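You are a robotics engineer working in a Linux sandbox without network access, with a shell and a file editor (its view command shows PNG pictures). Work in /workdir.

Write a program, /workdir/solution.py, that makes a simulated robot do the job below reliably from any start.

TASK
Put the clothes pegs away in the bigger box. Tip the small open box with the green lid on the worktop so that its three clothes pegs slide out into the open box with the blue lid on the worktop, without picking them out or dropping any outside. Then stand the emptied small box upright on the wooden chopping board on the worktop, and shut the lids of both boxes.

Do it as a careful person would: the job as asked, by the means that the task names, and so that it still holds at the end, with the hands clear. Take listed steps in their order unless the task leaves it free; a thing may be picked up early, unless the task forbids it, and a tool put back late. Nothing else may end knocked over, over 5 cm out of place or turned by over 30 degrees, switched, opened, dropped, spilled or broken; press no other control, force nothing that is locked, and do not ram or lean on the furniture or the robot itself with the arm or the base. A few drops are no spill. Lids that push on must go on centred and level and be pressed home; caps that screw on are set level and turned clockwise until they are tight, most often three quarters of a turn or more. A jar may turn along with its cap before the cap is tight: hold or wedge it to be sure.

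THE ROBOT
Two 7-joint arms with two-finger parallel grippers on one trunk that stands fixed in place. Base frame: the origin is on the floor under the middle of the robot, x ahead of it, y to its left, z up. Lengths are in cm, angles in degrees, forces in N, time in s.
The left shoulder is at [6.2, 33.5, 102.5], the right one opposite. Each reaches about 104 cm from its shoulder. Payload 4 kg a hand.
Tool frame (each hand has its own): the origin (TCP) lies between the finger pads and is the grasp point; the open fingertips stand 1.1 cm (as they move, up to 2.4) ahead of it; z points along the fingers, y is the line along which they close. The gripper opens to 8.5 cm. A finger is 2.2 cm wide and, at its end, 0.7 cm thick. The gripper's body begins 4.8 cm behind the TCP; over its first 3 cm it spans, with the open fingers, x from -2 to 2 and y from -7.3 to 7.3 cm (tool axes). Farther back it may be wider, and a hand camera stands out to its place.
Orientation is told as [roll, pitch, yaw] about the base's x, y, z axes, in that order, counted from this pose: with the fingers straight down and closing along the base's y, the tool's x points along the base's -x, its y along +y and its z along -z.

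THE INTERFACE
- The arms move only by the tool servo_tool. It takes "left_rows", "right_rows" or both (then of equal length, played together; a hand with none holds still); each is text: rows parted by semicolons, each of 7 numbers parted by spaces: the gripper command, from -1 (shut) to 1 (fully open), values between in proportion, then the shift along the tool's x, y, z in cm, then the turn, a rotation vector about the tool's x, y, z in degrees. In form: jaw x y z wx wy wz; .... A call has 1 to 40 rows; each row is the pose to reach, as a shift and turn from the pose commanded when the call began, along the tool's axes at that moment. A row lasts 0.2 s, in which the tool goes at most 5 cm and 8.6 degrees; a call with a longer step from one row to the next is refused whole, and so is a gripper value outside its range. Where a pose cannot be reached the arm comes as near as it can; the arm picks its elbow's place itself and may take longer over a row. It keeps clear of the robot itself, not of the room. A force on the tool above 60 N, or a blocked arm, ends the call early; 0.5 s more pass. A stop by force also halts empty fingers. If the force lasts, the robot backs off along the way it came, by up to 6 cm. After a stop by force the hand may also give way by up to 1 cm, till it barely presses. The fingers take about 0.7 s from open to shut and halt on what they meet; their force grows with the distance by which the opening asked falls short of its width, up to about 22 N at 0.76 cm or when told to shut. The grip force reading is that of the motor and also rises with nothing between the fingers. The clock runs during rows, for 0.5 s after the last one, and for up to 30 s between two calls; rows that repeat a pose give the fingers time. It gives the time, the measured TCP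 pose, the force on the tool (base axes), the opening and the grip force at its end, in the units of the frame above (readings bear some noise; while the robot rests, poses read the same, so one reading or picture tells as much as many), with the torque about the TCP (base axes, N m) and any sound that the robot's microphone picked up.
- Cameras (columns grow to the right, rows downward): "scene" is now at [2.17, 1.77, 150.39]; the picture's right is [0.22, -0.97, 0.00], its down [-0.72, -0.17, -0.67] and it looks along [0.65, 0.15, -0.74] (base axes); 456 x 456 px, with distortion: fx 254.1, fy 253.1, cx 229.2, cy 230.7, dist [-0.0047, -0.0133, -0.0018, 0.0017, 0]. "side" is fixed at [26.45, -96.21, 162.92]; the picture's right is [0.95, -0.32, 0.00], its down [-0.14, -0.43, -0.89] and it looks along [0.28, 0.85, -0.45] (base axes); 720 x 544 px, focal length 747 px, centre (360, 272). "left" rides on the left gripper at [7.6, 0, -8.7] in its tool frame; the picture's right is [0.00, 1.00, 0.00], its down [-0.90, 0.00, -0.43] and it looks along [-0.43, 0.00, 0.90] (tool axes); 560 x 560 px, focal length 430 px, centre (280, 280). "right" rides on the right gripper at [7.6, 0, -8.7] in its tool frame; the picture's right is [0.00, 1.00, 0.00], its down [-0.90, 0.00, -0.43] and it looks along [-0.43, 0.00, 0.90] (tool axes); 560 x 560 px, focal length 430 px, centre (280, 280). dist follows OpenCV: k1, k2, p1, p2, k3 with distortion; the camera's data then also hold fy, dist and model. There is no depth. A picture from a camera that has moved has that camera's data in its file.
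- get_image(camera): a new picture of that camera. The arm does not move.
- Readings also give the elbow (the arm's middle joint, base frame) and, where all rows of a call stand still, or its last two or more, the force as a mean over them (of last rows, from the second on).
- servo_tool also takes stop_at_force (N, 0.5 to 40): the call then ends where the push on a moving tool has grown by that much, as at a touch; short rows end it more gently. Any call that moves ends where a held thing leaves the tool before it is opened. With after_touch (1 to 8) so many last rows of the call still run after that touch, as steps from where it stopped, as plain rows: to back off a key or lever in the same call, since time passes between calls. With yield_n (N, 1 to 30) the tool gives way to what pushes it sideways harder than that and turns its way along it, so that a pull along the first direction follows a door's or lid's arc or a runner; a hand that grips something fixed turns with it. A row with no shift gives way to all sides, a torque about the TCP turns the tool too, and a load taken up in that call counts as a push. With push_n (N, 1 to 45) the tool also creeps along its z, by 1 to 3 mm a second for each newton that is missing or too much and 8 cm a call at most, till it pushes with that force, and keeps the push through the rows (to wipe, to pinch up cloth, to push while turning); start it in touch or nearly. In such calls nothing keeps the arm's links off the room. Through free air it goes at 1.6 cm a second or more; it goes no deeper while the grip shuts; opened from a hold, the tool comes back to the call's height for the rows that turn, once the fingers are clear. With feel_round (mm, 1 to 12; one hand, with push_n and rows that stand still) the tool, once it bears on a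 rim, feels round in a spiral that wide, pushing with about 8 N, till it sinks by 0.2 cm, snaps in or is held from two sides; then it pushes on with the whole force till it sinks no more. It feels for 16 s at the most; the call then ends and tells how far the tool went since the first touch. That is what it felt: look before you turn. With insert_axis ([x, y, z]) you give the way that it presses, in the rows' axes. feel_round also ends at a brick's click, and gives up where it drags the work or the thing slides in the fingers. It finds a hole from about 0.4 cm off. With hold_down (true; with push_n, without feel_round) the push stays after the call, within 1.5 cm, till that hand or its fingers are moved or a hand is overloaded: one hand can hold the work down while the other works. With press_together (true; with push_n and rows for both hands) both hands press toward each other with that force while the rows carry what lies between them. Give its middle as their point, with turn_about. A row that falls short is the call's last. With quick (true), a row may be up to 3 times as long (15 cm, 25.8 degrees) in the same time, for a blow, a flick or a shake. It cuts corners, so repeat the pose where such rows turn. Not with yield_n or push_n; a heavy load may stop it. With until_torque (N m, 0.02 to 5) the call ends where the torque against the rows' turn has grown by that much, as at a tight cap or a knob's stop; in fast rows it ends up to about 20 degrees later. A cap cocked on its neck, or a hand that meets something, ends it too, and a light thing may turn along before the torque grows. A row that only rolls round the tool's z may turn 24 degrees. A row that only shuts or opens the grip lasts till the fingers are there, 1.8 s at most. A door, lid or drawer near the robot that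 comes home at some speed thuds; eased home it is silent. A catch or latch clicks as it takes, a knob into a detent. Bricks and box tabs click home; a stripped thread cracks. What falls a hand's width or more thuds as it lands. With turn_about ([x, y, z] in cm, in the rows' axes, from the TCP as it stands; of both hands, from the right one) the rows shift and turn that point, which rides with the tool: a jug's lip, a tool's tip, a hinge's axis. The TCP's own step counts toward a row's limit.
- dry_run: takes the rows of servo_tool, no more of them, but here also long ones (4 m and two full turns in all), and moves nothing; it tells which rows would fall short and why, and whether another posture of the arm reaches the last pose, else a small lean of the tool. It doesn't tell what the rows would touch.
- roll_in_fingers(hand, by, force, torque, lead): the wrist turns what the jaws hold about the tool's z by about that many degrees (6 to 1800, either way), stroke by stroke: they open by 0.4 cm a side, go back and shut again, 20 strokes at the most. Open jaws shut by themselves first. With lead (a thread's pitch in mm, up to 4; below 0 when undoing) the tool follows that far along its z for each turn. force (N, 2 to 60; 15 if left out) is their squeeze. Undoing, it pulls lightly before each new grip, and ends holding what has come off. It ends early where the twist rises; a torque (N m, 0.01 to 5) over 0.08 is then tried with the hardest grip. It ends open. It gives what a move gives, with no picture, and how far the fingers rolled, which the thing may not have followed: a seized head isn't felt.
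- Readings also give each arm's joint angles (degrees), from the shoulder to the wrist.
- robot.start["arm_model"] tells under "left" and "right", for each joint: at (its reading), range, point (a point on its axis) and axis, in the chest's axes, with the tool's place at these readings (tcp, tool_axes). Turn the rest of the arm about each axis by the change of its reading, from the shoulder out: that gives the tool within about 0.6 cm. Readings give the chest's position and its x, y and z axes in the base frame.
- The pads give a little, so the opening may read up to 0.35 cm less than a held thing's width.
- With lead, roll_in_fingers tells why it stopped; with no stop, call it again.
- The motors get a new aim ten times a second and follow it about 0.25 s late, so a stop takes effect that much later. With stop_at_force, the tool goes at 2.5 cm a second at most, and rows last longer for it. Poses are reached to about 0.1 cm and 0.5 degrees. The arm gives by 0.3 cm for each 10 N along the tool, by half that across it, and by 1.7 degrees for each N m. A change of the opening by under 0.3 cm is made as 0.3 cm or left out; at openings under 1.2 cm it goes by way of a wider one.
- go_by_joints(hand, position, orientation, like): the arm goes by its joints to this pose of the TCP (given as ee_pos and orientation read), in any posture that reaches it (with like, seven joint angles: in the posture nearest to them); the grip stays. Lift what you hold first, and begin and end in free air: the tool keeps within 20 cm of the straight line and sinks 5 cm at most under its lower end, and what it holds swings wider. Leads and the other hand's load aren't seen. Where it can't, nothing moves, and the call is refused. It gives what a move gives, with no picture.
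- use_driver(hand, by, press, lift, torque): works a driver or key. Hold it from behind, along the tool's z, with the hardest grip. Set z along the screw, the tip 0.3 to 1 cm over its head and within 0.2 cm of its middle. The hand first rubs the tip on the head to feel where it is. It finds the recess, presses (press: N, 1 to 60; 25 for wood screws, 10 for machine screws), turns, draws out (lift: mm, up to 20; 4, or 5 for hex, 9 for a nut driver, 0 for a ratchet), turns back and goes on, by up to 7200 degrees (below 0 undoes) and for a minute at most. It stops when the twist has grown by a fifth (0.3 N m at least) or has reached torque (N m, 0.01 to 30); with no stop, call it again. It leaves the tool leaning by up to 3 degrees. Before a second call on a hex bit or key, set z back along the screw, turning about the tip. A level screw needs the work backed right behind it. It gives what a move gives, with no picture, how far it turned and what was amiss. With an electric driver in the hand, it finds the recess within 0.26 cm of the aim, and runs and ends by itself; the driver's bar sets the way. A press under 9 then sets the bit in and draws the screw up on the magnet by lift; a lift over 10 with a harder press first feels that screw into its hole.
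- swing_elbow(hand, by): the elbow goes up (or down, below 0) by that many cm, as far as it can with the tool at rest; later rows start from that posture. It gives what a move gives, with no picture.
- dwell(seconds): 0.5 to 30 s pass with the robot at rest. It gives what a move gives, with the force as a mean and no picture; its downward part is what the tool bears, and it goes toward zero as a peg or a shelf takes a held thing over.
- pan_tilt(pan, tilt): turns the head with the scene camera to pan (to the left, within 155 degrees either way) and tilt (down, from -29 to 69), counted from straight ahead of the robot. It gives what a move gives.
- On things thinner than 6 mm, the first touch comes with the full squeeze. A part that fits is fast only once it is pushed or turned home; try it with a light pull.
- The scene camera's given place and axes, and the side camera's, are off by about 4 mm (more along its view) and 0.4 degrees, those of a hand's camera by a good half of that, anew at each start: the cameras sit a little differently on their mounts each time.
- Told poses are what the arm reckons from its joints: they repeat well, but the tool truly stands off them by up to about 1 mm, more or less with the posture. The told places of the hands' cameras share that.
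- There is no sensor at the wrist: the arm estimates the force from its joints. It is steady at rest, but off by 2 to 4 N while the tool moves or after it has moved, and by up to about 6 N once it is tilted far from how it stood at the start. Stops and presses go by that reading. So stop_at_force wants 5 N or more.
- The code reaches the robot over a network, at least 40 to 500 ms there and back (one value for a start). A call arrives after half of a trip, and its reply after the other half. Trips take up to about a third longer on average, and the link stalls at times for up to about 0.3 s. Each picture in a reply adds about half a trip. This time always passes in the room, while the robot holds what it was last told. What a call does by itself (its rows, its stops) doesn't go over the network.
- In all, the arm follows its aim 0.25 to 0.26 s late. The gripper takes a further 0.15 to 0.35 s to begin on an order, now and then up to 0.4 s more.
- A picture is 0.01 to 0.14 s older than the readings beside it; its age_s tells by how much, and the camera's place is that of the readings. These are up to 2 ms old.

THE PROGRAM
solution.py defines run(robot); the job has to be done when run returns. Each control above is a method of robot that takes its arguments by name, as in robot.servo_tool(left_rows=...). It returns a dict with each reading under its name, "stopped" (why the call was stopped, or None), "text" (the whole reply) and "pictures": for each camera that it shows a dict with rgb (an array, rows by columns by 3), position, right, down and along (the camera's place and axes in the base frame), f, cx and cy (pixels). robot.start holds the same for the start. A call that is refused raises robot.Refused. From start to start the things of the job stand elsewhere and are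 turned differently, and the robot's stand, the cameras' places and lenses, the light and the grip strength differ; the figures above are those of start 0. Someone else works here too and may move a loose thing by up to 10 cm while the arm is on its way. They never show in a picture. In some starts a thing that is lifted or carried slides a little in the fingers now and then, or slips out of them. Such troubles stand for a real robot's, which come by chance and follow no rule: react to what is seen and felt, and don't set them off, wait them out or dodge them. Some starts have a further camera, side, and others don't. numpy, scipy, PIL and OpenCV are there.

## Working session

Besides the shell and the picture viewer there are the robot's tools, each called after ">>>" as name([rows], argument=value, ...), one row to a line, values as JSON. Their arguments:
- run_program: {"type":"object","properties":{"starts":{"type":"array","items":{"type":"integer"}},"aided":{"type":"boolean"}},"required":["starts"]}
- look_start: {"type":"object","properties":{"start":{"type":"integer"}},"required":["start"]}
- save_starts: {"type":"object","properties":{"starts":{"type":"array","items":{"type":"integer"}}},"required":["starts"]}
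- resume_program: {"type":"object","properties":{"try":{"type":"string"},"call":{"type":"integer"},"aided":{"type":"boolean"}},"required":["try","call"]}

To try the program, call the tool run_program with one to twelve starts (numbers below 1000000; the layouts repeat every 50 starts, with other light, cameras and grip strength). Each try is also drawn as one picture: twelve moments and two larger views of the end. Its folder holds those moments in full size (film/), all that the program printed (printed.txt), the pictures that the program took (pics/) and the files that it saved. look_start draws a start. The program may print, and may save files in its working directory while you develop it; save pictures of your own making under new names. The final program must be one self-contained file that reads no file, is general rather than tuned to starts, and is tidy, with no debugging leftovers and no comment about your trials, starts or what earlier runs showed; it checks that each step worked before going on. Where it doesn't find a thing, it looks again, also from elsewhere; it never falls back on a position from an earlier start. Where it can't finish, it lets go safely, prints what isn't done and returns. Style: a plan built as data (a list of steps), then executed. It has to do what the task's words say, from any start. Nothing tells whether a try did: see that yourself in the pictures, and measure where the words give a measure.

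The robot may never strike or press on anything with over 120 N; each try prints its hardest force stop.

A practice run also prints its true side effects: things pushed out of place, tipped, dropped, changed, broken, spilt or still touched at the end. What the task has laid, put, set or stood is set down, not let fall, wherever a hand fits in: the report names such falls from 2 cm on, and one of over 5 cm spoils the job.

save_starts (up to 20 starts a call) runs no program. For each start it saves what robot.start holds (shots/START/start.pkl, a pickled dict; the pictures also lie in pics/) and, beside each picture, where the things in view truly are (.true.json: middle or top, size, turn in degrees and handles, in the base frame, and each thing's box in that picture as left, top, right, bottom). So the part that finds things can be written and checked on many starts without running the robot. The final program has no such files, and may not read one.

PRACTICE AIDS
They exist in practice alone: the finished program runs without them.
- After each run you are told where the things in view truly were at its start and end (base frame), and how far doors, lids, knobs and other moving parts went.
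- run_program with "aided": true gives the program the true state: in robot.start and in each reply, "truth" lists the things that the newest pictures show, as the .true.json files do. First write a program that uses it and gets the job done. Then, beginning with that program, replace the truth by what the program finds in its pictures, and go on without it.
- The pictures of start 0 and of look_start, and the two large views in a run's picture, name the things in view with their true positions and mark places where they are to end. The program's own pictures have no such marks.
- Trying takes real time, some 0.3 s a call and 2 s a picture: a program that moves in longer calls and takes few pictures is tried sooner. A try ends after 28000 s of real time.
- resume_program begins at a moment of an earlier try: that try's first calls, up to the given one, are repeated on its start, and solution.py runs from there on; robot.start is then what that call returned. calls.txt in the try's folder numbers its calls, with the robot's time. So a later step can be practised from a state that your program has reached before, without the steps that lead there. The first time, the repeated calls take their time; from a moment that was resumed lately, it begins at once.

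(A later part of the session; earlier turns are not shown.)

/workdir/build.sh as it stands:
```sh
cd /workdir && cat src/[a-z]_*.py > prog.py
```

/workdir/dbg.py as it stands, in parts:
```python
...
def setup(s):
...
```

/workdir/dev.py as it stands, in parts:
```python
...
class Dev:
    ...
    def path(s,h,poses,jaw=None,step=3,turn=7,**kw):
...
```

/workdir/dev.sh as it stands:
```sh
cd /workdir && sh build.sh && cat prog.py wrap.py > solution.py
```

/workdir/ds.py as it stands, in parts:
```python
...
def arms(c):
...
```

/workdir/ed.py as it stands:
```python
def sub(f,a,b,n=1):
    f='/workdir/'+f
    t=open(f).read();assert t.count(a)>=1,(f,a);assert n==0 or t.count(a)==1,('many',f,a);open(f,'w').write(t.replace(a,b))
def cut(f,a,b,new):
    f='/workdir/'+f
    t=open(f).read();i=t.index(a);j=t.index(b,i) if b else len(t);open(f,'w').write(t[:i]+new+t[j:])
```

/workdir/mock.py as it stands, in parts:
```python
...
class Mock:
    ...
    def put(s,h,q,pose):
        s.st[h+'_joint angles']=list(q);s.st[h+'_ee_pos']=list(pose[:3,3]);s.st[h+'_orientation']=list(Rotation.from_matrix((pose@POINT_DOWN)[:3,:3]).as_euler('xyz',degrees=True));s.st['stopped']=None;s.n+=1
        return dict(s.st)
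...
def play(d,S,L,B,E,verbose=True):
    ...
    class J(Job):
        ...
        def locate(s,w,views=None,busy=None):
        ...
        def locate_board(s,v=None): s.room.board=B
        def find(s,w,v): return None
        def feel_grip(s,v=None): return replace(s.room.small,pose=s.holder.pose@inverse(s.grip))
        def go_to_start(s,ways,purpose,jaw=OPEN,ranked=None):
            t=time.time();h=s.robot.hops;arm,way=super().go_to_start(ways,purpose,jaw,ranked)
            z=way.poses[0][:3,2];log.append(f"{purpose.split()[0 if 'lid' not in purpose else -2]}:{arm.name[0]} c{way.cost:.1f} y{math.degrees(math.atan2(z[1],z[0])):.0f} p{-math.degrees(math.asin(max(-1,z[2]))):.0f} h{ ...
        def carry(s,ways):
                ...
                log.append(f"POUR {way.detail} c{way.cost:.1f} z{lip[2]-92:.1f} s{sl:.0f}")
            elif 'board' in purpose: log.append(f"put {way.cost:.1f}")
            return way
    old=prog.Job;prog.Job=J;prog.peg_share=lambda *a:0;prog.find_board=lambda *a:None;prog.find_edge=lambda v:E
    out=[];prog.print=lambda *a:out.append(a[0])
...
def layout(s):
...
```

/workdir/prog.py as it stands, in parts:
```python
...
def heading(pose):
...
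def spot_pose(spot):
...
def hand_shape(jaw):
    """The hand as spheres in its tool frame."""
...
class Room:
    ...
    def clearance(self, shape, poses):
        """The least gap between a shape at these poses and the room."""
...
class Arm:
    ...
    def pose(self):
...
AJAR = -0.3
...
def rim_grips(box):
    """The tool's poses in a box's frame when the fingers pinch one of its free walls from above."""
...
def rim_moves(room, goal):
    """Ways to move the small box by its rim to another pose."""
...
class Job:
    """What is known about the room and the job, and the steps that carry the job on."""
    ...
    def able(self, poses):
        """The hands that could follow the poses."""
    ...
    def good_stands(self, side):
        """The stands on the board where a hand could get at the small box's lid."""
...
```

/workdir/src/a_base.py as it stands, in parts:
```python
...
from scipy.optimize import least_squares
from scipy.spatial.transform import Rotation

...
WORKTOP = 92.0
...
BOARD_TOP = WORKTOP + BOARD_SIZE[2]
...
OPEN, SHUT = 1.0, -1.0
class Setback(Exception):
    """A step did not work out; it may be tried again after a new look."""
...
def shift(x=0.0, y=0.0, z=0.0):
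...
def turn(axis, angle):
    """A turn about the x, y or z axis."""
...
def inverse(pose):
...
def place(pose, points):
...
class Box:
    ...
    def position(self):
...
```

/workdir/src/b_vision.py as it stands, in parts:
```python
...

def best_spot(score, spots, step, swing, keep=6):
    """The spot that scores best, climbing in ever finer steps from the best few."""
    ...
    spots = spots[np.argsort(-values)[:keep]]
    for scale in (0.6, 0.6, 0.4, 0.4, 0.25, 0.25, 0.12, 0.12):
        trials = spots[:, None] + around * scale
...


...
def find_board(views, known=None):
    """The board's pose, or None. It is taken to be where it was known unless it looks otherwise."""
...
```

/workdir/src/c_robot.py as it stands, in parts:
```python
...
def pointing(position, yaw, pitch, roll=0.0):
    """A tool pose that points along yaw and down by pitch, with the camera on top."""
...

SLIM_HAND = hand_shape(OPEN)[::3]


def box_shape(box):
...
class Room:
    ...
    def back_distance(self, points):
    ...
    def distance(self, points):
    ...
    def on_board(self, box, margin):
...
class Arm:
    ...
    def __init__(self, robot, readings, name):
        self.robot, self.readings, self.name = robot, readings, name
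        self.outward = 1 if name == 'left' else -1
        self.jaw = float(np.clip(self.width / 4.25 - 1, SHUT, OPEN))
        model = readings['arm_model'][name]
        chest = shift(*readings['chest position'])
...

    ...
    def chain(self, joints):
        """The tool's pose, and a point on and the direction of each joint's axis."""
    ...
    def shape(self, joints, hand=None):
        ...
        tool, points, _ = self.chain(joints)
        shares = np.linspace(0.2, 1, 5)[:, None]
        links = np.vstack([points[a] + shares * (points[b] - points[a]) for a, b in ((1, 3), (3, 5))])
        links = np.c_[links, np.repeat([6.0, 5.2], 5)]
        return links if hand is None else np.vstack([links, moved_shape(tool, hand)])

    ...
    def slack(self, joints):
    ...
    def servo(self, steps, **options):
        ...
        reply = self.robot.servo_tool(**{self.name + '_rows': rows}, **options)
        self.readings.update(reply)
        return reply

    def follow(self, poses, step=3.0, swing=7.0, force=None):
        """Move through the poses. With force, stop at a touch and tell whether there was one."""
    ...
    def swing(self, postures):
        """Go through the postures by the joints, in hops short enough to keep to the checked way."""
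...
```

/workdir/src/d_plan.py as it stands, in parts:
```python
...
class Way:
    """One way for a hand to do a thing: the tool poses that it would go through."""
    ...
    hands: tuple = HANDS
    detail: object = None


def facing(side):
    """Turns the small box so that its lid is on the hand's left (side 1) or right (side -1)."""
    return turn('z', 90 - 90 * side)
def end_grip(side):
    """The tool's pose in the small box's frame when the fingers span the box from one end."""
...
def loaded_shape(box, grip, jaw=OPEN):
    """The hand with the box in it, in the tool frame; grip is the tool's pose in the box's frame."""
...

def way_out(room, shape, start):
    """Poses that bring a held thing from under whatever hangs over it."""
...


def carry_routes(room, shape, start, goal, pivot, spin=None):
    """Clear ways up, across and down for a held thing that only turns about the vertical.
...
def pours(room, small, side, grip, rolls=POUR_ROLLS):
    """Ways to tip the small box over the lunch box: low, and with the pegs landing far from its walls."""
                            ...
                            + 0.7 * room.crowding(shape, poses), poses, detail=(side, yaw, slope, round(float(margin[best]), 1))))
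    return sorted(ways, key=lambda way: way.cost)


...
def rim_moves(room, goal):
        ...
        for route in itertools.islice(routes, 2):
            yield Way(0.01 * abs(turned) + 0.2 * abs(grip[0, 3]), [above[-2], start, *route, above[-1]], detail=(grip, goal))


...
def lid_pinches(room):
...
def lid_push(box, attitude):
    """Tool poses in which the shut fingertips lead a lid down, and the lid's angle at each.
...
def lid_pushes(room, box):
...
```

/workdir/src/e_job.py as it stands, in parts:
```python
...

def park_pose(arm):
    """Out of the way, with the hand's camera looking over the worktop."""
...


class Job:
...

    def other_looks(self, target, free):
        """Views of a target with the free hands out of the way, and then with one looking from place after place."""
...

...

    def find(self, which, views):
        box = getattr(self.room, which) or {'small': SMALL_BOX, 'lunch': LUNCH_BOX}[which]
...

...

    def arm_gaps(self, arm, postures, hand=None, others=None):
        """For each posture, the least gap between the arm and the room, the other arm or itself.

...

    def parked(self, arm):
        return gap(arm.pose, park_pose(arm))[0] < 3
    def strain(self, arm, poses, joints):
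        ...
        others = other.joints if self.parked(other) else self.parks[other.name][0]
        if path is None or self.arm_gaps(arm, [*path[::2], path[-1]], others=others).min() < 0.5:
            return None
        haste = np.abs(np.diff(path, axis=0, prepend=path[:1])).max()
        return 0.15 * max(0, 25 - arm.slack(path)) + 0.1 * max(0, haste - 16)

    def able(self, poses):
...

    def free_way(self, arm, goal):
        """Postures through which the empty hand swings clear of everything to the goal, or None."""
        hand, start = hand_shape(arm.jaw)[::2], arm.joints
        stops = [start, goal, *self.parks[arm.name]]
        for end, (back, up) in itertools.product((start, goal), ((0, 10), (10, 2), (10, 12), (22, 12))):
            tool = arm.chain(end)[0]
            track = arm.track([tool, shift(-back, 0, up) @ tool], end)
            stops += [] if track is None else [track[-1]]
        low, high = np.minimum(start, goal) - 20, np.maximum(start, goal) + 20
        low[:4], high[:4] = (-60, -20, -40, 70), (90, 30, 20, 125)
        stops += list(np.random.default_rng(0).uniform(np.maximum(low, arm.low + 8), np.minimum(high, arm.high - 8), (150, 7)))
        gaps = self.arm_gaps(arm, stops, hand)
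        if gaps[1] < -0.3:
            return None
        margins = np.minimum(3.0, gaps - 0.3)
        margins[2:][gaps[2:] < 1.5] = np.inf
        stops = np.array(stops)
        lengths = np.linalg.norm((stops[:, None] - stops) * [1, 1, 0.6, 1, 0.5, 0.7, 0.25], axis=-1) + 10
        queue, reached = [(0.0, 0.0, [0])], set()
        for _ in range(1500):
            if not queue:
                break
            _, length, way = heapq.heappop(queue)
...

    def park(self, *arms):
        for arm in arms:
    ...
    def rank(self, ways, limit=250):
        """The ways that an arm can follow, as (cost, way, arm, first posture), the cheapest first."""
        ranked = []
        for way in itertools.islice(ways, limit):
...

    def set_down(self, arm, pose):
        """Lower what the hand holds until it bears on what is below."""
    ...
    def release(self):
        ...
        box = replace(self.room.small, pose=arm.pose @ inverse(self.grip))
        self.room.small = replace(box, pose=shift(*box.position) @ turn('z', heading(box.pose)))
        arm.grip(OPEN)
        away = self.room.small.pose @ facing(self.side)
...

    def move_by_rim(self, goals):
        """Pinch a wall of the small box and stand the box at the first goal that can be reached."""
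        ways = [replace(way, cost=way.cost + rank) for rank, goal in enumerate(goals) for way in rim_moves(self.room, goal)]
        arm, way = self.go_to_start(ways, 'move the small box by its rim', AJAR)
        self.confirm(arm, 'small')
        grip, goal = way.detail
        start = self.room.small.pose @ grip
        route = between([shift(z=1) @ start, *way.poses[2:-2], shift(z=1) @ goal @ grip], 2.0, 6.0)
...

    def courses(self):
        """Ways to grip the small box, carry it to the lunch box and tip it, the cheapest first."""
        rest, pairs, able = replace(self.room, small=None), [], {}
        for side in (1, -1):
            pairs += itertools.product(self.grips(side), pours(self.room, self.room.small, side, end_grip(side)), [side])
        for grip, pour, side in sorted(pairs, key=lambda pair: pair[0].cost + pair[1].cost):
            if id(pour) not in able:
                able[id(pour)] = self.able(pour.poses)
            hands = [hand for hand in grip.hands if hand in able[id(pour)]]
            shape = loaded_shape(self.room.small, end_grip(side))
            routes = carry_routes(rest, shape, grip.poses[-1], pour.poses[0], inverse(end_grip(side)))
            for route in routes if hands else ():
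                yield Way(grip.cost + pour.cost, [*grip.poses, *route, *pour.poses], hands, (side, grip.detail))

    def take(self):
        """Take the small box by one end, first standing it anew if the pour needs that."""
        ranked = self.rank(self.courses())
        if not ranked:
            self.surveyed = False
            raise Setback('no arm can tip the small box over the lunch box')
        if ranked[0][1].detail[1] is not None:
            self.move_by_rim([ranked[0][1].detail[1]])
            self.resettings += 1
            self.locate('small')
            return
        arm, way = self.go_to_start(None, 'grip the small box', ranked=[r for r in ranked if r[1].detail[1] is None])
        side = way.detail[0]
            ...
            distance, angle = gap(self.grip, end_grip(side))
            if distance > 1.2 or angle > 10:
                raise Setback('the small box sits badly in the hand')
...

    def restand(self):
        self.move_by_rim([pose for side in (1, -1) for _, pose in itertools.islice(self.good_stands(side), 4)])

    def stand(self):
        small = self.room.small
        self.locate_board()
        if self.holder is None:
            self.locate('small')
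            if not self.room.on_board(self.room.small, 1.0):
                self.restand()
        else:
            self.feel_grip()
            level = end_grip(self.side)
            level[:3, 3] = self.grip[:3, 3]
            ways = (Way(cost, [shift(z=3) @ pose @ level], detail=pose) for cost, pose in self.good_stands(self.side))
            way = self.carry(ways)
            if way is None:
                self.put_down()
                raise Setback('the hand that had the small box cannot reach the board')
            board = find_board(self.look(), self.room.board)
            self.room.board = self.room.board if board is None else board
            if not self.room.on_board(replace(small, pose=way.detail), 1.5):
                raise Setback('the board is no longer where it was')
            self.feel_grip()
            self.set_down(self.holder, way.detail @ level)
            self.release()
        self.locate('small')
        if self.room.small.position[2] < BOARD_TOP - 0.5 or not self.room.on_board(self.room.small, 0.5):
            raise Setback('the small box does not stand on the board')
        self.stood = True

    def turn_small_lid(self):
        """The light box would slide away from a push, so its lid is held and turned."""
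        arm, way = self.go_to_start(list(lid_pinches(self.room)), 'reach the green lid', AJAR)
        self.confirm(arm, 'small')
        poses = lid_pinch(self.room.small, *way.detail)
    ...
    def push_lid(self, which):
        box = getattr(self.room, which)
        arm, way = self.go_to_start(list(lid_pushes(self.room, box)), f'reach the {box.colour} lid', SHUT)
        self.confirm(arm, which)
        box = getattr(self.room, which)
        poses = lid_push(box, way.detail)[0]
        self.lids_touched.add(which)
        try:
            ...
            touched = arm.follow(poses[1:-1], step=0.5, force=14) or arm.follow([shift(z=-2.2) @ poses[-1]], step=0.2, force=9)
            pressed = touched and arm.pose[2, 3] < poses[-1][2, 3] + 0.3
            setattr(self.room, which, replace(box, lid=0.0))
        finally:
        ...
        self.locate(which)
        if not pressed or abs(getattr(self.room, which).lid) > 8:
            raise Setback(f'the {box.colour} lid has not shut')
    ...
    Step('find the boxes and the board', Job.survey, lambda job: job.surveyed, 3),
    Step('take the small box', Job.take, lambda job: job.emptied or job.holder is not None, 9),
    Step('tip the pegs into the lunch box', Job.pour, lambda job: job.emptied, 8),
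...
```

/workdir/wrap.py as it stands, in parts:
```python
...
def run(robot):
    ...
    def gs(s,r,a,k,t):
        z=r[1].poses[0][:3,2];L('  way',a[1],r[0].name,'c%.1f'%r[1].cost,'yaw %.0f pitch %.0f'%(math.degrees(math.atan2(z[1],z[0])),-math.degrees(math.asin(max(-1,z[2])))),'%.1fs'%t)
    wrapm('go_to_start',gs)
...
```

View /workdir/mine/m.png

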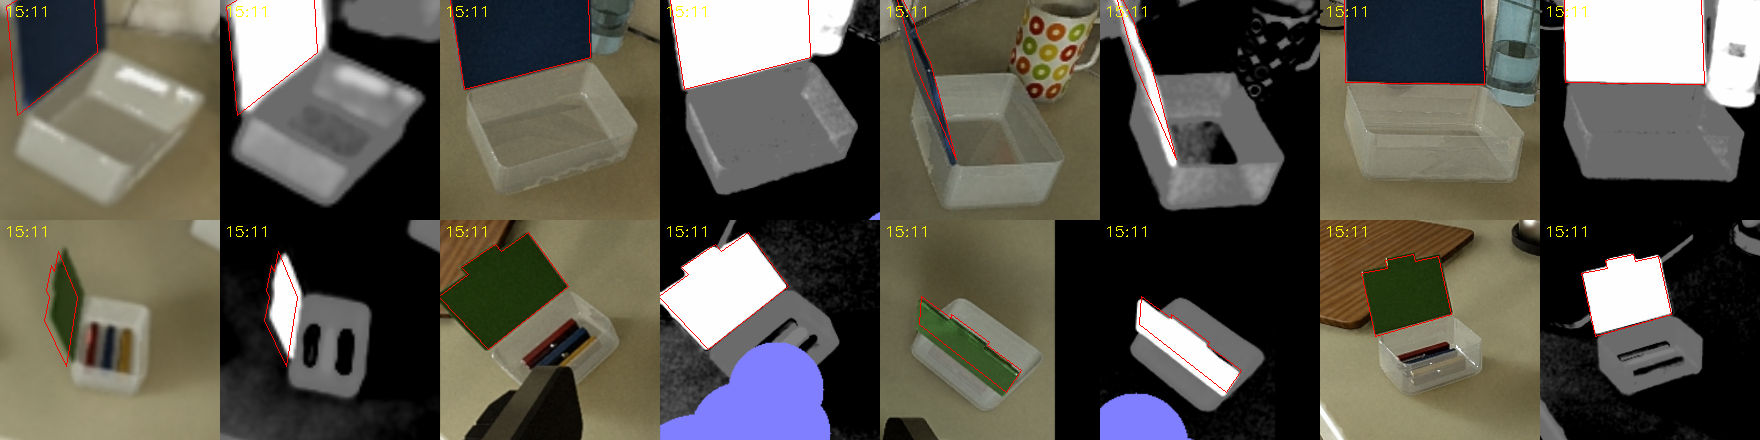

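```bash
cd /workdir; cat dbg.py; cat > /tmp/c.py <<'E'
import sys; sys.path.insert(0,'/workdir')
from dbg import *
j=setup(12)
j.room.small=replace(j.room.small,pose=spot_pose([53.5,-12.2,92.2,0]))
goals=[pose for side in (1,-1) for _,pose in itertools.islice(j.good_stands(side),4)]
for g in goals:
    ws=list(rim_moves(j.room,g));print(g[:3,3],heading(g),len(ws),[j.able(w.poses) for w in ws])
for grip in rim_grips(j.room.small):
    print(replace(j.room,small=None).clearance(hand_shape(AJAR),[j.room.small.pose@grip]))
E
python3 /tmp/c.py
```

```text
from mock import *
def setup(s):
    d,S,L,B,E=layout(s)
    r=Mock(d);job=Job(r);r.job=job;job.room=Room(E,B,replace(SMALL_BOX,pose=S),replace(LUNCH_BOX,pose=L))
    job.park(*job.arms.values());return job
def why(job,w):
    for a in job.arms.values():
        for q in a.postures(w.poses[0]):
            k=next((k for k in range(2,len(w.poses)+1) if a.track(w.poses[:k],q) is None),None)
            tr=a.track(w.poses[:k-1] if k else w.poses,q)
            if abs(q[2]+25)<1: print('     ',a.name,q,k,len(w.poses),tr[-1],round(job.arm_gaps(a,tr).min(),1))
if __name__=='__main__':
  for s in map(int,sys.argv[1:]):
    job=setup(s);room=job.room
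    rk=job.rank(job.courses());w=rk[0][1];print(s,round(rk[0][0],1),rk[0][2].name,w.detail[0],room.small.position,w.detail[1][:3,3],round(heading(w.detail[1])),'best direct',[round(r[0],1) for r in rk if r[1].detail[1] is None][:1])
    ws=list(rim_moves(room,w.detail[1]));print('   n',len(ws))
    for x in ws[:1]: why(job,x)
[48.9 44.5 93.3] 14.999999999999998 4 [[], [], [], []]
[48.9 44.5 93.3] 0.0 4 [[], [], [], []]
[48.9 44.5 93.3] 29.999999999999996 4 [[], [], [], []]
[48.9 44.5 93.3] -14.999999999999998 4 [[], [], [], []]
[48.9 44.5 93.3] -165.00000000000003 8 [[], [], [], [], [], [], [], []]
[48.9 44.5 93.3] 180.0 8 [[], [], [], [], [], [], [], []]
[48.9 44.5 93.3] -150.0 8 [[], [], [], [], [], [], [], []]
[48.9 44.5 93.3] 165.0 8 [[], [], [], [], [], [], [], []]
2.566637308689536
1.4368971934370265
-1.113256229467622
3.2550000000000097
```

```bash
cd /workdir; cat >> /tmp/c.py <<'E'
for g in goals[:1]+goals[4:5]:
    for w in list(rim_moves(j.room,g))[::2]:
        print(w.detail[0][:3,3],heading(w.detail[0]));why(j,w)
E
python3 /tmp/c.py | tail -n +13
```

```text
[ 0.  -3.9  5. ] 0.0
      right [   5.2   29.9  -25.    72.  -167.7  -80.7  150.8] 6 9 [  38.7   53.4  -23.5   32.9 -161.2  -95.8  136.2] -0.4
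      right [  5.2  29.9 -25.   72.   12.3  80.7 -29.2] 6 9 [ 38.7  53.4 -23.4  32.8  18.7  95.8 -43.7] -0.4
[ 0.  -3.9  5. ] 180.0
      right [   5.2   29.9  -25.    72.  -167.7  -80.7  -29.2] 6 9 [  38.7   53.4  -23.5   32.9 -161.2  -95.8  -43.8] -0.4
      right [  5.2  29.9 -25.   72.   12.3  80.7 150.8] 6 9 [ 38.7  53.4 -23.4  32.8  18.7  95.8 136.3] -0.4
[ 0.  -3.9  5. ] 0.0
      right [   5.2   29.9  -25.    72.  -167.7  -80.7  150.8] 4 9 [   5.    30.9  -24.8   76.  -167.2  -75.8  150.2] -0.4
      right [  5.2  29.9 -25.   72.   12.3  80.7 -29.2] 6 9 [  48.    50.8   -5.3   35.8    4.1   93.5 -133.6] -0.4
[ 0.  -3.9  5. ] 0.0
      right [   5.2   29.9  -25.    72.  -167.7  -80.7  150.8] 4 9 [   5.    30.9  -24.8   76.  -167.2  -75.8  150.2] -0.4
      right [  5.2  29.9 -25.   72.   12.3  80.7 -29.2] 5 9 [ 19.6  45.1 -34.1  53.4  23.4  87.2   2.4] -0.4
[ 0.  -3.9  5. ] 180.0
      right [   5.2   29.9  -25.    72.  -167.7  -80.7  -29.2] 4 9 [   5.    30.9  -24.8   76.  -167.2  -75.8  -29.8] -0.4
      right [  5.2  29.9 -25.   72.   12.3  80.7 150.8] 6 9 [48.  50.8 -5.3 35.7  4.1 93.6 46.4] -0.4
[ 0.  -3.9  5. ] 180.0
      right [   5.2   29.9  -25.    72.  -167.7  -80.7  -29.2] 5 9 [  19.6   45.   -34.2   53.5 -156.6  -87.1    2.3] -0.4
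      right [  5.2  29.9 -25.   72.   12.3  80.7 150.8] 4 9 [  5.   30.9 -24.8  76.   12.8  75.8 150.3] -0.4
```

```bash
cd /workdir; grep -a -m3 -i "heard" runs/015_start16/calls.txt runs/015_start16/log.txt | cut -c1-100,200-400; python3 - <<'E'
from ed import *
sub('src/b_vision.py','for scale in (0.6, 0.6, 0.4, 0.4, 0.25, 0.25, 0.12, 0.12):','for scale in (1.0, 1.0, 1.0, 0.6, 0.6, 0.6, 0.4, 0.4, 0.25, 0.25, 0.12, 0.12):')
sub('src/b_vision.py','def best_spot(score, spots, step, swing, keep=6):','def best_spot(score, spots, step, swing, keep=8):')
sub('src/c_robot.py','''        shares = np.linspace(0.2, 1, 5)[:, None]
        links = np.vstack([points[a] + shares * (points[b] - points[a]) for a, b in ((1, 3), (3, 5))])
        links = np.c_[links, np.repeat([6.0, 5.2], 5)]
''','''        shares = np.linspace(0.2, 1, LINK_SPHERES // 2)[:, None]
        links = np.vstack([points[a] + shares * (points[b] - points[a]) for a, b in ((1, 3), (3, 5))])
        links = np.c_[links, np.repeat([6.5, 5.4], len(shares))]
''')
sub('src/c_robot.py','SLIM_HAND = hand_shape(OPEN)[::3]\n','SLIM_HAND = hand_shape(OPEN)[::3]\nLINK_SPHERES = 18\n')
sub('src/c_robot.py','''        self.outward = 1 if name == 'left' else -1
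''','''        self.outward = 1 if name == 'left' else -1
        self.clicks = 0
''')
sub('src/c_robot.py','''        self.readings.update(reply)
        return reply
''','''        self.readings.update(reply)
        self.clicks += any('heard' in line and 'click' in line for line in reply['text'].splitlines())
        return reply
''')
cut('src/e_job.py','    def other_looks','    def find(self','''    def other_looks(self, about, free):
        """Views with the free hands out of the way, and then with one looking from place after place."""
        targets = [(self.room.edge + x, y, yaw) for x, y, yaw in LOOKOUTS]
        if about is not None:
            targets = [(*about[:2], -30), (*about[:2], 40), *targets]
        self.readings.update(self.robot.pan_tilt(pan=0.5 * math.degrees(math.atan2(targets[0][1], targets[0][0])), tilt=48))
        self.park(*free)
        yield self.look()
        for x, y, yaw in targets:
            poses = [pointing((x, y, WORKTOP + 10), yaw + change, pitch) @ shift(z=-distance)
                     for change in (0, -25, 25, -50, 50) for pitch in (40, 55) for distance in (30, 40)]
            ways = [Way(0.5 * i, [pose], [arm.name for arm in free]) for i, pose in enumerate(poses)
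                    if self.room.clearance(hand_shape(OPEN), [pose]) > 4]
            for _, _, arm, joints in self.rank(ways)[:8]:
                route = self.free_way(arm, joints)
                if route is not None:
                    arm.swing(route)
                    views = self.look()
                    self.park(arm)
                    yield views
                    break

    def search(self, what, finder, views=None, about=None, busy=None):
        """What the finder makes of the views; failing that, of others. A busy arm stays where it is."""
        free = [arm for arm in self.arms.values() if arm not in (busy, self.holder)]
        for seen in itertools.chain([views or self.look()], self.other_looks(about, free)):
            found = finder(seen)
            if found is not None:
                return found
        raise Setback(f'the {what} is not to be seen')

''')
sub('src/e_job.py','''def park_pose(arm):''','''# Places to look at when a thing is not seen: how far in from the worktop's edge, y, and the hand's yaw.
LOOKOUTS = ((10, -28, -40), (32, -20, 20), (14, 0, 40), (20, 35, 20), (10, -28, 30))


def park_pose(arm):''')
cut('src/e_job.py','    def arm_gaps','    def parked','''    def hand(self, arm):
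        """An arm's hand, with what it holds, as few spheres in its tool frame."""
        return loaded_shape(self.room.small, self.grip)[::2] if arm is self.holder else hand_shape(arm.jaw)[::2]

    def arm_gaps(self, arm, postures, hand=None, others=None):
        """For each posture, the least gap between the arm and the room, the other arm or itself.

        The hand counts against the room only if its shape is given.
        """
        other, room = self.other(arm), replace(self.room, small=None) if self.holder else self.room
        theirs = other.shape(other.joints if others is None else others, self.hand(other) if other is self.holder else SLIM_HAND)
        spheres = np.stack([arm.shape(joints, SLIM_HAND if hand is None else hand) for joints in postures])
        points, radii, links = spheres[..., :3], spheres[..., 3], LINK_SPHERES
        apart = (cdist(points.reshape(-1, 3), theirs[:, :3]) - theirs[:, 3]).min(-1).reshape(radii.shape) - 3.0 - radii
        folded = np.linalg.norm(points[:, links:, None] - points[:, None, :7:2], axis=-1).min(2) - radii[:, links:] - 8.0
        if hand is None:
            points, radii = points[:, :links], radii[:, :links]
        clear = np.minimum(room.distance(points) - radii, np.maximum(room.back_distance(points) - radii, 1.6))
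        return np.min([clear.min(1), apart.min(1), folded.min(1)], 0)

''')
sub('src/a_base.py','from scipy.spatial.transform','from scipy.spatial.distance import cdist\nfrom scipy.spatial.transform')
sub('src/e_job.py','''        if path is None or self.arm_gaps(arm, [*path[::2], path[-1]], others=others).min() < 0.5:
            return None
        haste = np.abs(np.diff(path, axis=0, prepend=path[:1])).max()
        return 0.15 * max(0, 25 - arm.slack(path)) + 0.1 * max(0, haste - 16)
''','''        spare = -1.0 if path is None else self.arm_gaps(arm, [*path[::2], path[-1]], others=others).min()
        if spare < 0.6:
            return None
        haste = np.abs(np.diff(path, axis=0, prepend=path[:1])).max()
        return 0.15 * max(0, 25 - arm.slack(path)) + 0.1 * max(0, haste - 16) + 0.6 * max(0, 4 - spare)
''')
sub('src/e_job.py','''        """Postures through which the empty hand swings clear of everything to the goal, or None."""
        hand, start = hand_shape(arm.jaw)[::2], arm.joints
''','''        """Postures through which the arm swings clear of everything to the goal, or None."""
        hand, start = self.hand(arm), arm.joints
''')
sub('src/e_job.py','''        self.room.small = replace(box, pose=shift(*box.position) @ turn('z', heading(box.pose)))
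''','''        level = BOARD_TOP if self.room.on_board(box, -4.0) else WORKTOP
        self.room.small = replace(box, pose=spot_pose([*box.position[:2], level, heading(box.pose)]))
''')
cut('src/e_job.py','    def courses','    def take','''    def courses(self):
        """Ways to grip the small box, carry it to the lunch box and tip it, the cheapest first."""
        rest, pairs, able = replace(self.room, small=None), [], {}
        for side in (1, -1):
            pairs += itertools.product(self.grips(side), pours(self.room, self.room.small, side, end_grip(side)), [side])
        for grip, pour, side in sorted(pairs, key=lambda pair: pair[0].cost + pair[1].cost):
            if id(pour) not in able:
                able[id(pour)] = self.able(pour.poses)
            hands = [hand for hand in grip.hands if hand in able[id(pour)]]
            shape = loaded_shape(self.room.small, end_grip(side))
            routes = carry_routes(rest, shape, grip.poses[-1], pour.poses[0], inverse(end_grip(side)))
            for route in routes if hands else ():
                yield Way(grip.cost + pour.cost, [*grip.poses, *route, *pour.poses], hands, (side, grip.detail))

    def last_grips(self):
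        """Ways to grip the emptied box with a hand that reaches the board, the cheapest first."""
        ways = []
        for side in (1, -1):
            stands = itertools.islice(self.good_stands(side), 12)
            reach = {hand for _, pose in stands for hand in self.able([pose @ end_grip(side)])}
            ways += [Way(grip.cost, grip.poses, reach.intersection(grip.hands), (side, grip.detail)) for grip in self.grips(side)]
        return sorted(ways, key=lambda way: way.cost)

''')
sub('src/e_job.py','''        """Take the small box by one end, first standing it anew if the pour needs that."""
        ranked = self.rank(self.courses())
        if not ranked:
            self.surveyed = False
            raise Setback('no arm can tip the small box over the lunch box')
''','''        """Take the small box by one end, first standing it anew if what follows needs that."""
        ranked = self.rank(self.last_grips() if self.emptied else self.courses())
        if not ranked:
            self.surveyed = False
            raise Setback('no arm can take the small box and go on with it')
''')
sub('src/e_job.py','if distance > 1.2 or angle > 10:','if distance > 1.5 or angle > 10:')
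cut('src/e_job.py','    def restand','    def turn_small_lid','''    def stand(self):
        arm = self.holder
        self.locate_board()
        self.feel_grip()
        level = end_grip(self.side)
        level[:3, 3] = self.grip[:3, 3]

        def ways(height):
            return (Way(cost, [shift(z=height) @ pose @ level], [arm.name], pose) for cost, pose in self.good_stands(self.side))

        way = self.carry(ways(3)) or self.swing_to(self.rank(ways(8)))
        if way is None:
            self.put_down()
            raise Setback('the hand that had the small box cannot reach the board')
        board = find_board(self.look(), self.room.board)
        self.room.board = self.room.board if board is None else board
        if not self.room.on_board(replace(self.room.small, pose=way.detail), 1.5):
            raise Setback('the board is no longer where it was')
        self.feel_grip()
        self.set_down(arm, way.detail @ level)
        self.release()
        self.locate('small')
        if self.room.small.position[2] < BOARD_TOP - 0.5 or not self.room.on_board(self.room.small, 0.5):
            raise Setback('the small box does not stand on the board')
        self.stood = True

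''')
cut('src/e_job.py','    def go_to_start','    def set_down','''    def swing_to(self, ranked):
        """Bring a hand to the first pose of the best way that it can get to. The way tells which hand."""
        for _, way, arm, joints in ranked[:12]:
            self.park(self.other(arm))
            route = self.strain(arm, way.poses, joints) is not None and self.free_way(arm, joints)
            if route:
                arm.swing(route)
                return replace(way, hands=[arm.name])
        return None

    def go_to_start(self, ranked, purpose, jaw=OPEN):
        way = self.swing_to(ranked)
        if way is None:
            raise Setback(f'no arm can {purpose}')
        arm = self.arms[way.hands[0]]
        if arm.jaw != jaw:
            arm.grip(jaw)
        return arm, way

''')
sub('src/e_job.py','''        """The ways that an arm can follow, as (cost, way, arm, first posture), the cheapest first."""
''','''        """Of ways in order of cost, those that an arm can follow, as (cost, way, arm, first posture), the cheapest first."""
''')
sub('src/e_job.py',"self.go_to_start(None, 'grip the small box', ranked=[r for r in ranked if r[1].detail[1] is None])","self.go_to_start([entry for entry in ranked if entry[1].detail[1] is None], 'grip the small box')")
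sub('src/e_job.py','''    def move_by_rim(self, goals):
        """Pinch a wall of the small box and stand the box at the first goal that can be reached."""
        ways = [replace(way, cost=way.cost + rank) for rank, goal in enumerate(goals) for way in rim_moves(self.room, goal)]
        arm, way = self.go_to_start(ways, 'move the small box by its rim', AJAR)
        self.confirm(arm, 'small')
        grip, goal = way.detail
''','''    def move_by_rim(self, goal):
        """Pinch a wall of the small box and stand the box at another pose."""
        arm, way = self.go_to_start(self.rank(sorted(rim_moves(self.room, goal))), 'move the small box by its rim', AJAR)
        self.confirm(arm, 'small')
        grip = way.detail
''')
sub('src/d_plan.py','detail=(grip, goal))','detail=grip)')
sub('src/e_job.py','self.move_by_rim([ranked[0][1].detail[1]])','self.move_by_rim(ranked[0][1].detail[1])')
sub('src/d_plan.py','''    detail: object = None
''','''    detail: object = None

    def __lt__(self, other):
        return self.cost < other.cost
''')
sub('src/d_plan.py','sorted(ways, key=lambda way: way.cost)','sorted(ways)')
sub('src/e_job.py','sorted(ways, key=lambda way: way.cost)','sorted(ways)')
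sub('src/e_job.py','''        arm, way = self.go_to_start(list(lid_pinches(self.room)), 'reach the green lid', AJAR)
''','''        ranked = self.rank(sorted(lid_pinches(self.room)))
        self.stood = bool(ranked)
        arm, way = self.go_to_start(ranked, 'reach the green lid', AJAR)
''')
sub('src/e_job.py',"self.go_to_start(list(lid_pushes(self.room, box)), f'","self.go_to_start(self.rank(sorted(lid_pushes(self.room, box))), f'")
sub('src/e_job.py','''        poses = lid_push(box, way.detail)[0]
''','''        poses, clicks = lid_push(box, way.detail)[0], arm.clicks
''')
sub('src/e_job.py','poses[-1][2, 3] + 0.3\n','poses[-1][2, 3] + 0.45\n')
sub('src/e_job.py','if not pressed or abs(getattr','if not (pressed or arm.clicks > clicks) or abs(getattr')
sub('src/e_job.py',"lambda job: job.emptied or job.holder is not None, 9)","lambda job: job.stood or job.holder is not None, 12)")
sub('mock.py','''        def go_to_start(s,ways,purpose,jaw=OPEN,ranked=None):
            t=time.time();h=s.robot.hops;arm,way=super().go_to_start(ways,purpose,jaw,ranked)''','''        def go_to_start(s,ways,purpose,jaw=OPEN):
            t=time.time();h=s.robot.hops;arm,way=super().go_to_start(ways,purpose,jaw)''')
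sub('mock.py',"s.st['stopped']=None;","s.st['stopped']=None;s.st['text']='';")
sub('mock.py',"            elif 'board' in purpose: log.append(f\"put {way.cost:.1f}\")\n","            elif 'board' in purpose: log.append(f\"put {way.cost:.1f}\")\n            else: log.append('NOCARRY')\n")
E
sh dev.sh; sh mall.sh
```

```text
runs/015_start16/log.txt:[ 92  150.9]    servo l 13 j-1.0 [ 62.3  25.6 101.5] err [-0.1  0.   0. ] F4}  heard: click
runs/015_start16/log.txt:[114  187.0]    servo l 18 j-1.0 [ 55.  -20.6 101.2] err [0.  0.1 2.3] F [-topped in row 12 (left hand): the force on the tool changed by as much as was asked; the  heard: click
0 9s n57 grip:r c8.9 y0 p23 h5 | POUR (1, -20, 4, 2.8) c8.9 z15.4 s4 | put 0.0 | green:l c1.2 y-21 p52 h7 | green:l c0.0 y60 p62 h2 | blue:r c0.7 y15 p50 h2
1 53s n77 move:r c1.5 y180 p90 h4 | grip:l c4.7 y30 p23 h11 | POUR (-1, -10, 12, 2.7) c4.7 z10.7 s12 | put 1.2 | green:r c0.4 y84 p18 h8 | green:l c0.0 y-45 p62 h5 | blue:r c0.0 y45 p62 h1
2 20s n57 grip:l c8.1 y0 p23 h6 | POUR (1, -70, 12, 1.0) c7.5 z7.5 s12 | put 1.2 | green:l c0.4 y-54 p18 h1 | green:l c0.0 y-45 p62 h4 | blue:r c3.1 y-0 p40 h3
3 13s n62 grip:r c9.7 y0 p23 h7 | POUR (1, 40, 4, 1.8) c10.7 z14.5 s4 | put 0.6 | green:l c1.5 y-13 p61 h6 | green:l c0.0 y30 p76 h4 | blue:r c0.6 y15 p50 h4
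4 10s n62 grip:r c7.9 y0 p23 h7 | POUR (1, 50, 4, 2.3) c7.9 z13.0 s4 | put 0.3 | green:l c1.2 y-6 p52 h7 | green:l c0.0 y75 p62 h2 | blue:r c0.5 y15 p50 h2
5 76s n71 move:r c0.0 y180 p90 h3 | grip:r c4.7 y0 p23 h6 | POUR (1, 70, 4, 2.6) c4.7 z10.2 s4 | put 5.2 | green:r c0.6 y61 p27 h5 | green:r c0.0 y75 p62 h4 | blue:r c0.0 y75 p76 h2
6 10s n60 grip:r c8.5 y0 p23 h6 | POUR (1, -30, 4, 3.1) c8.5 z15.7 s4 | put 0.0 | green:l c1.2 y-21 p52 h6 | green:l c0.0 y75 p62 h2 | blue:r c1.4 y30 p40 h2
7 15s n64 grip:l c9.6 y0 p23 h6 | POUR (1, -30, 4, 2.5) c9.6 z15.3 s4 | put 0.9 | green:r c0.4 y51 p18 h9 | green:l c0.0 y-60 p62 h5 | blue:r c0.6 y15 p50 h2
8 40s n65 move:r c1.8 y180 p90 h2 | grip:r c4.9 y-0 p23 h4 | POUR (-1, -30, 12, 2.7) c4.9 z10.7 s12 | put 0.0 | green:l c1.5 y73 p61 h8 | green:l c0.0 y-45 p62 h2 | blue:r c0.1 y45 p62 h1
9 13s n59 grip:r c3.5 y0 p23 h6 | POUR (1, -10, 4, 3.1) c3.5 z10.9 s4 | put 0.0 | green:l c1.2 y-21 p52 h7 | green:l c0.0 y60 p62 h2 | blue:l c0.8 y-45 p50 h3
10 23s n77 move:r c1.5 y180 p90 h3 | grip:l c3.9 y30 p23 h11 | POUR (-1, -50, 4, 3.1) c3.9 z10.9 s4 | put 0.9 | green:r c0.6 y74 p27 h9 | green:l c0.0 y-45 p62 h5 | blue:r c0.0 y60 p76 h1
11 34s n72 move:r c1.2 y180 p90 h4 | grip:r c3.4 y60 p23 h5 | POUR (-1, 10, 4, 3.2) c3.4 z10.8 s4 | put 0.3 | green:l c1.5 y88 p61 h7 | green:l c0.0 y-45 p62 h2 | blue:r c2.9 y0 p40 h3
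12 138s n42 grip:r c5.2 y0 p23 h6 | POUR (1, 60, 22, 1.3) c6.6 z7.1 s22 | NOCARRY | green:l c1.5 y-13 p61 h6
     shut the small box: no arm can reach the green lid
     while letting go: the left arm has no clear way back
     Not done: shut the small box; shut the lunch box; take the hands away and check.
13 17s n66 grip:l c4.9 y0 p23 h6 | POUR (1, -30, 12, 1.4) c5.5 z7.4 s12 | put 0.9 | green:r c0.4 y51 p18 h10 | green:l c0.0 y-60 p62 h4 | blue:r c8.3 y0 p32 h3
14 13s n52 grip:r c6.0 y0 p23 h5 | POUR (1, -60, 4, 1.2) c6.0 z7.8 s4 | put 0.6 | green:r c0.4 y36 p18 h1 | green:l c0.0 y-15 p62 h4 | blue:r c3.0 y-30 p62 h2
15 18s n66 grip:l c6.4 y0 p23 h6 | POUR (1, -30, 4, 2.6) c4.4 z10.2 s4 | put 0.9 | green:r c0.4 y51 p18 h8 | green:l c0.0 y-60 p62 h4 | blue:l c4.3 y-45 p32 h5
16 17s n63 grip:l c4.6 y0 p23 h5 | POUR (1, 10, 12, 2.8) c4.6 z10.8 s12 | put 0.3 | green:r c0.4 y21 p18 h10 | green:l c0.1 y-45 p62 h5 | blue:l c0.1 y-75 p62 h2
17 34s n72 move:r c1.5 y180 p90 h4 | grip:l c7.0 y30 p23 h11 | POUR (-1, -70, 22, 2.6) c7.0 z11.5 s22 | put 0.9 | green:l c0.6 y-16 p27 h3 | green:l c0.0 y-45 p62 h4 | blue:r c0.0 y15 p76 h1
18 15s n62 grip:r c4.7 y0 p23 h6 | POUR (1, 40, 12, 3.1) c4.7 z11.2 s12 | put 0.3 | green:l c1.2 y-6 p52 h5 | green:l c0.0 y60 p62 h2 | blue:l c0.6 y0 p50 h5
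19 30s n74 move:l c2.6 y-90 p90 h6 | grip:l c4.4 y30 p23 h3 | POUR (-1, 0, 12, 3.0) c4.4 z11.0 s12 | put 0.9 | green:r c0.4 y69 p18 h10 | green:l c0.0 y-30 p62 h5 | blue:r c0.0 y60 p62 h1
20 21s n58 grip:r c9.7 y0 p23 h6 | POUR (1, -30, 12, 2.8) c9.7 z15.8 s12 | put 0.6 | green:l c1.2 y9 p52 h7 | green:l c0.0 y60 p62 h2 | blue:r c0.6 y15 p50 h2
21 15s n64 grip:l c5.6 y0 p23 h4 | POUR (1, 0, 12, 1.2) c5.6 z7.4 s12 | put 0.6 | green:r c0.4 y36 p18 h9 | green:l c0.1 y-60 p62 h6 | blue:r c6.9 y0 p40 h4
22 14s n65 grip:r c6.0 y0 p23 h6 | POUR (1, 30, 22, 3.2) c6.0 z12.3 s22 | put 0.0 | green:l c1.2 y-21 p52 h8 | green:l c0.0 y75 p62 h2 | blue:l c0.5 y-15 p50 h5
23 17s n62 grip:r c7.6 y0 p23 h7 | POUR (1, 40, 12, 2.0) c7.6 z11.6 s12 | put 0.3 | green:l c1.2 y-6 p52 h6 | green:l c0.0 y60 p62 h2 | blue:r c0.0 y-15 p62 h3
24 20s n74 move:r c1.5 y180 p90 h4 | grip:l c6.9 y30 p23 h11 | POUR (-1, -90, 12, 2.1) c6.9 z10.7 s12 | put 1.2 | green:l c1.2 y-9 p52 h5 | green:l c0.0 y15 p62 h3 | blue:r c0.0 y30 p62 h1
25 10s n63 grip:l c5.3 y0 p23 h5 | POUR (1, -50, 4, 1.5) c5.3 z8.3 s4 | put 0.6 | green:r c0.4 y36 p18 h9 | green:l c0.0 y-15 p62 h4 | blue:r c4.9 y-45 p50 h3
26 15s n64 grip:l c4.6 y0 p23 h4 | POUR (1, -10, 12, 2.8) c4.6 z10.8 s12 | put 0.6 | green:r c0.4 y36 p18 h10 | green:l c0.1 y-30 p62 h6 | blue:r c0.4 y-0 p62 h4
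27 23s n56 grip:l c5.4 y0 p23 h6 | POUR (1, -40, 4, 2.3) c5.4 z10.5 s4 | put 1.2 | green:l c0.4 y-54 p18 h1 | green:l c0.0 y-45 p62 h4 | blue:r c1.1 y-30 p50 h4
28 14s n64 grip:l c5.5 y0 p23 h6 | POUR (1, -30, 4, 1.3) c5.5 z8.3 s4 | put 0.9 | green:r c0.4 y51 p18 h10 | green:l c0.0 y-60 p62 h5 | blue:r c3.9 y15 p50 h3
29 15s n64 grip:l c6.7 y0 p23 h5 | POUR (1, -50, 12, 1.0) c6.7 z7.4 s12 | put 0.6 | green:r c0.4 y36 p18 h9 | green:l c0.0 y-30 p76 h6 | blue:r c2.5 y30 p40 h3
30 16s n55 grip:r c9.9 y0 p23 h5 | POUR (1, -60, 4, 2.5) c9.9 z15.3 s4 | put 0.3 | green:l c1.2 y-6 p52 h6 | green:l c0.0 y45 p62 h3 | blue:r c0.1 y45 p62 h1
31 12s n53 grip:l c8.9 y0 p23 h6 | POUR (1, -90, 4, 3.1) c8.9 z15.5 s4 | put 1.2 | green:l c0.4 y-54 p18 h1 | green:l c0.0 y-45 p62 h4 | blue:r c0.0 y30 p76 h1
32 12s n62 grip:r c4.9 y0 p23 h5 | POUR (1, 40, 4, 2.6) c4.9 z10.2 s4 | put 0.0 | green:l c1.2 y-21 p52 h8 | green:l c0.0 y45 p62 h2 | blue:r c0.7 y0 p50 h3
33 14s n62 grip:l c6.7 y0 p23 h5 | POUR (1, -60, 4, 0.8) c6.7 z7.9 s4 | put 0.3 | green:r c0.4 y21 p18 h11 | green:l c0.0 y-45 p76 h4 | blue:r c0.0 y60 p62 h1
34 18s n60 grip:l c9.7 y0 p23 h5 | POUR (1, -50, 4, 3.0) c10.1 z16.8 s4 | put 0.3 | green:r c0.4 y21 p18 h9 | green:l c0.0 y-30 p62 h4 | blue:r c0.0 y75 p62 h1
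35 31s n67 grip:l c4.3 y0 p23 h6 | POUR (1, -60, 4, 2.6) c4.3 z10.0 s4 | put 0.6 | green:r c0.4 y36 p18 h13 | green:l c0.0 y-45 p76 h5 | blue:l c3.6 y-60 p32 h2
36 10s n62 grip:r c4.5 y0 p23 h5 | POUR (1, -50, 4, 2.6) c4.5 z10.2 s4 | put 0.0 | green:l c1.2 y-21 p52 h6 | green:l c0.0 y60 p62 h2 | blue:r c2.7 y-45 p40 h4
37 18s n58 grip:r c8.4 y0 p23 h5 | POUR (1, -40, 4, 3.1) c8.4 z15.5 s4 | put 0.0 | green:l c1.2 y-21 p52 h5 | green:l c0.0 y75 p62 h2 | blue:r c0.0 y30 p76 h2
38 15s n64 grip:l c6.7 y0 p23 h6 | POUR (1, -90, 12, 1.2) c6.7 z7.4 s12 | put 0.6 | green:r c0.4 y36 p18 h9 | green:l c0.0 y-75 p62 h7 | blue:r c0.1 y30 p62 h2
39 20s n58 grip:r c9.9 y0 p23 h6 | POUR (1, -70, 12, 3.0) c9.9 z15.8 s12 | put 0.0 | green:l c1.2 y-21 p52 h6 | green:l c0.0 y75 p62 h2 | blue:r c0.0 y60 p62 h1
```

```bash
cd /workdir; cat > /tmp/c.py <<'E'
import sys; sys.path.insert(0,'/workdir')
from mock import *
old=Job.free_way
def fw(s,arm,goal):
    t=time.time();r=old(s,arm,goal)
    print(arm.name,arm.joints,goal,s.arm_gaps(arm,[arm.joints,goal],s.hand(arm)),None if r is None else len(r),'%.1fs'%(time.time()-t),flush=True)
    if r is None:
        print(s.room.small.position,heading(s.room.small.pose),s.room.small.lid,arm.pose[:3,3],s.other(arm).joints);sys.exit()
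    return r
Job.free_way=fw
print(play(*layout(12)))
E
python3 /tmp/c.py
```

```text
right [ 27.4   1.   -0.7  69.5   0.  109.4 151.9] [-56.6  -6.9   0.   90.9 -62.4  96.9  86.8] [11.2  7.3] 1 0.1s
left [ 31.2  11.8  -7.9  57.    1.7 111.2 141.7] [-56.6  -6.9   0.   90.9 -62.4  96.9  86.8] [12.2 12.3] 1 0.0s
right [-56.6  -6.9  -0.   90.9 -62.4  96.9  86.8] [ 63.6  26.  -25.  124.2 -93.7 -77.7  33.4] [7.3 0.7] 3 0.1s
right [ 71.5 -57.7  98.6 124.9 -14.1  46.7 102.2] [ 69.3  48.2   0.   70.2 -81.7 -22.5  71. ] [0.4 6.2] 2 0.1s
right [ 71.7  42.5  -0.1  82.9 -69.  -26.3  55.7] [-25.8  -8.6  25.   91.6 -58.4  92.   84.1] [2.8 7.3] 2 0.1s
left [-56.6  -6.9   0.   90.9 -62.4  96.9  86.8] [-116.9  -16.2  -50.   107.3  -41.6   80.4   25.4] [12.3  7.1] 1 0.0s
left [-132.4  -66.8  -91.4   65.1  -11.1  101.3   -7.7] [-77.8  -9.6 -50.  104.3 -15.5  55.   17.3] [2.9 8.2] None 0.7s
[48.9 44.5 93.3] 44.99965231691945 35.0 [ 49.3  36.2 105.3] [-25.8  -8.6  25.   91.6 -58.4  92.   84.1]
```

```bash
cd /workdir; python3 - <<'E'
from ed import *
cut('src/e_job.py','    def free_way','    def park(self','''    def free_way(self, arm, goal):
        """Postures through which the arm swings clear of everything to the goal, or None."""
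        hand, start = self.hand(arm), arm.joints
        if self.arm_gaps(arm, [goal], hand)[0] < -0.3:
            return None
        stops = [start, goal, *self.parks[arm.name]]
        for end, (back, up) in itertools.product((start, goal), ((0, 10), (10, 2), (10, 12), (22, 12))):
            tool = arm.chain(end)[0]
            track = arm.track([tool, shift(-back, 0, up) @ tool], end)
            stops += [] if track is None else [track[-1]]
        random = np.random.default_rng(0)
        for count in (100, 200, 300):
            low, high = np.minimum(start, goal) - count / 5, np.maximum(start, goal) + count / 5
            drawn = [random.uniform(low, high, (count // 2, 7)), *(random.normal(end, 15, (count // 10, 7)) for end in (start, goal))]
            low[:4], high[:4] = (-60, -20, -40, 70), (90, 30, 20, 125)
            drawn = np.clip(np.vstack([*drawn, random.uniform(low, high, (count, 7))]), arm.low + 8, arm.high - 8)
            way = clear_way(np.vstack([stops, drawn]), lambda postures: self.arm_gaps(arm, postures, hand), 10 * count)
            if way is not None:
                return way
        return None

''')
sub('src/d_plan.py','''def way_out(room''','''def clear_way(stops, gaps, patience):
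    """A short way from the first posture to the second by way of others, or None.

    gaps(postures) tells the room to spare, which may be less than 3 cm only where it is so at an end.
    """
    spare = gaps(stops)
    margins = np.minimum(3.0, spare - 0.3)
    usable = [1, *np.flatnonzero(spare[2:] > 1.5) + 2]
    weighted = stops * [1, 1, 0.6, 1, 0.5, 0.7, 0.25]
    lengths = cdist(weighted, weighted) + 10
    queue, reached = [(0.0, 0.0, [0])], set()
    while queue and patience:
        _, length, way = heapq.heappop(queue)
        last = way[-1]
        if last in reached:
            continue
        if last:
            patience -= 1
            line = np.linspace(*stops[way[-2:]], 3 + int(lengths[way[-2], last] / 5))
            needed = np.linspace(*margins[way[-2:]], len(line))
            if (gaps(line[2::4]) < needed[2::4]).any() or (gaps(line) < needed).any():
                continue
        if last == 1:
            return list(stops[way[1:]])
        reached.add(last)
        for stop in usable:
            so_far = length + lengths[last, stop]
            heapq.heappush(queue, (so_far + 1.5 * lengths[stop, 1] * (stop != 1), so_far, [*way, stop]))
    return None


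def way_out(room''')
E
sh build.sh; python3 /tmp/c.py
```

```text
right [ 27.4   1.   -0.7  69.5   0.  109.4 151.9] [-56.6  -6.9   0.   90.9 -62.4  96.9  86.8] [11.2  7.3] 1 0.0s
left [ 31.2  11.8  -7.9  57.    1.7 111.2 141.7] [-56.6  -6.9   0.   90.9 -62.4  96.9  86.8] [12.2 12.3] 1 0.1s
right [-56.6  -6.9  -0.   90.9 -62.4  96.9  86.8] [ 63.6  26.  -25.  124.2 -93.7 -77.7  33.4] [7.3 0.7] 2 0.1s
right [ 71.5 -57.7  98.6 124.9 -14.1  46.7 102.2] [ 69.3  48.2   0.   70.2 -81.7 -22.5  71. ] [0.4 6.2] 2 0.1s
right [ 71.7  42.5  -0.1  82.9 -69.  -26.3  55.7] [-25.8  -8.6  25.   91.6 -58.4  92.   84.1] [2.8 7.3] 2 0.1s
left [-56.6  -6.9   0.   90.9 -62.4  96.9  86.8] [-116.9  -16.2  -50.   107.3  -41.6   80.4   25.4] [12.3  7.1] 1 0.0s
left [-132.4  -66.8  -91.4   65.1  -11.1  101.3   -7.7] [-77.8  -9.6 -50.  104.3 -15.5  55.   17.3] [2.9 8.2] 4 1.0s
left [-73.2   2.7 -63.5 111.    7.2  40.1  -9. ] [-86.9  -7.  -25.   90.3 -65.6 101.4  89.1] [ 5.  12.3] 1 0.1s
right [-25.8  -8.6  25.   91.6 -58.4  92.   84.1] [ 52.   17.4  25.   74.1  19.7  82.2 -39.9] [7.3 4.7] 1 0.0s
right [ 45.5  -3.8  29.2 114.8  31.2  58.2 -40.4] [-25.8  -8.6  25.   91.6 -58.4  92.   84.1] [5. 9.] 1 0.1s
(True, '78s n67 grip:r c5.2 y0 p23 h6 | POUR (1, 60, 22, 1.3) c6.6 z7.1 s22 | NOCARRY | green:l c1.5 y-13 p61 h6 | green:l c0.0 y15 p62 h6 | blue:r c0.4 y-45 p62 h3')
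```

```bash
cd /workdir; python3 - <<'E'
from ed import *
sub('wrap.py',"L('  way',a[1],","L('  way',a[1],")
E
sh dev.sh
```

```text
(no output)
```

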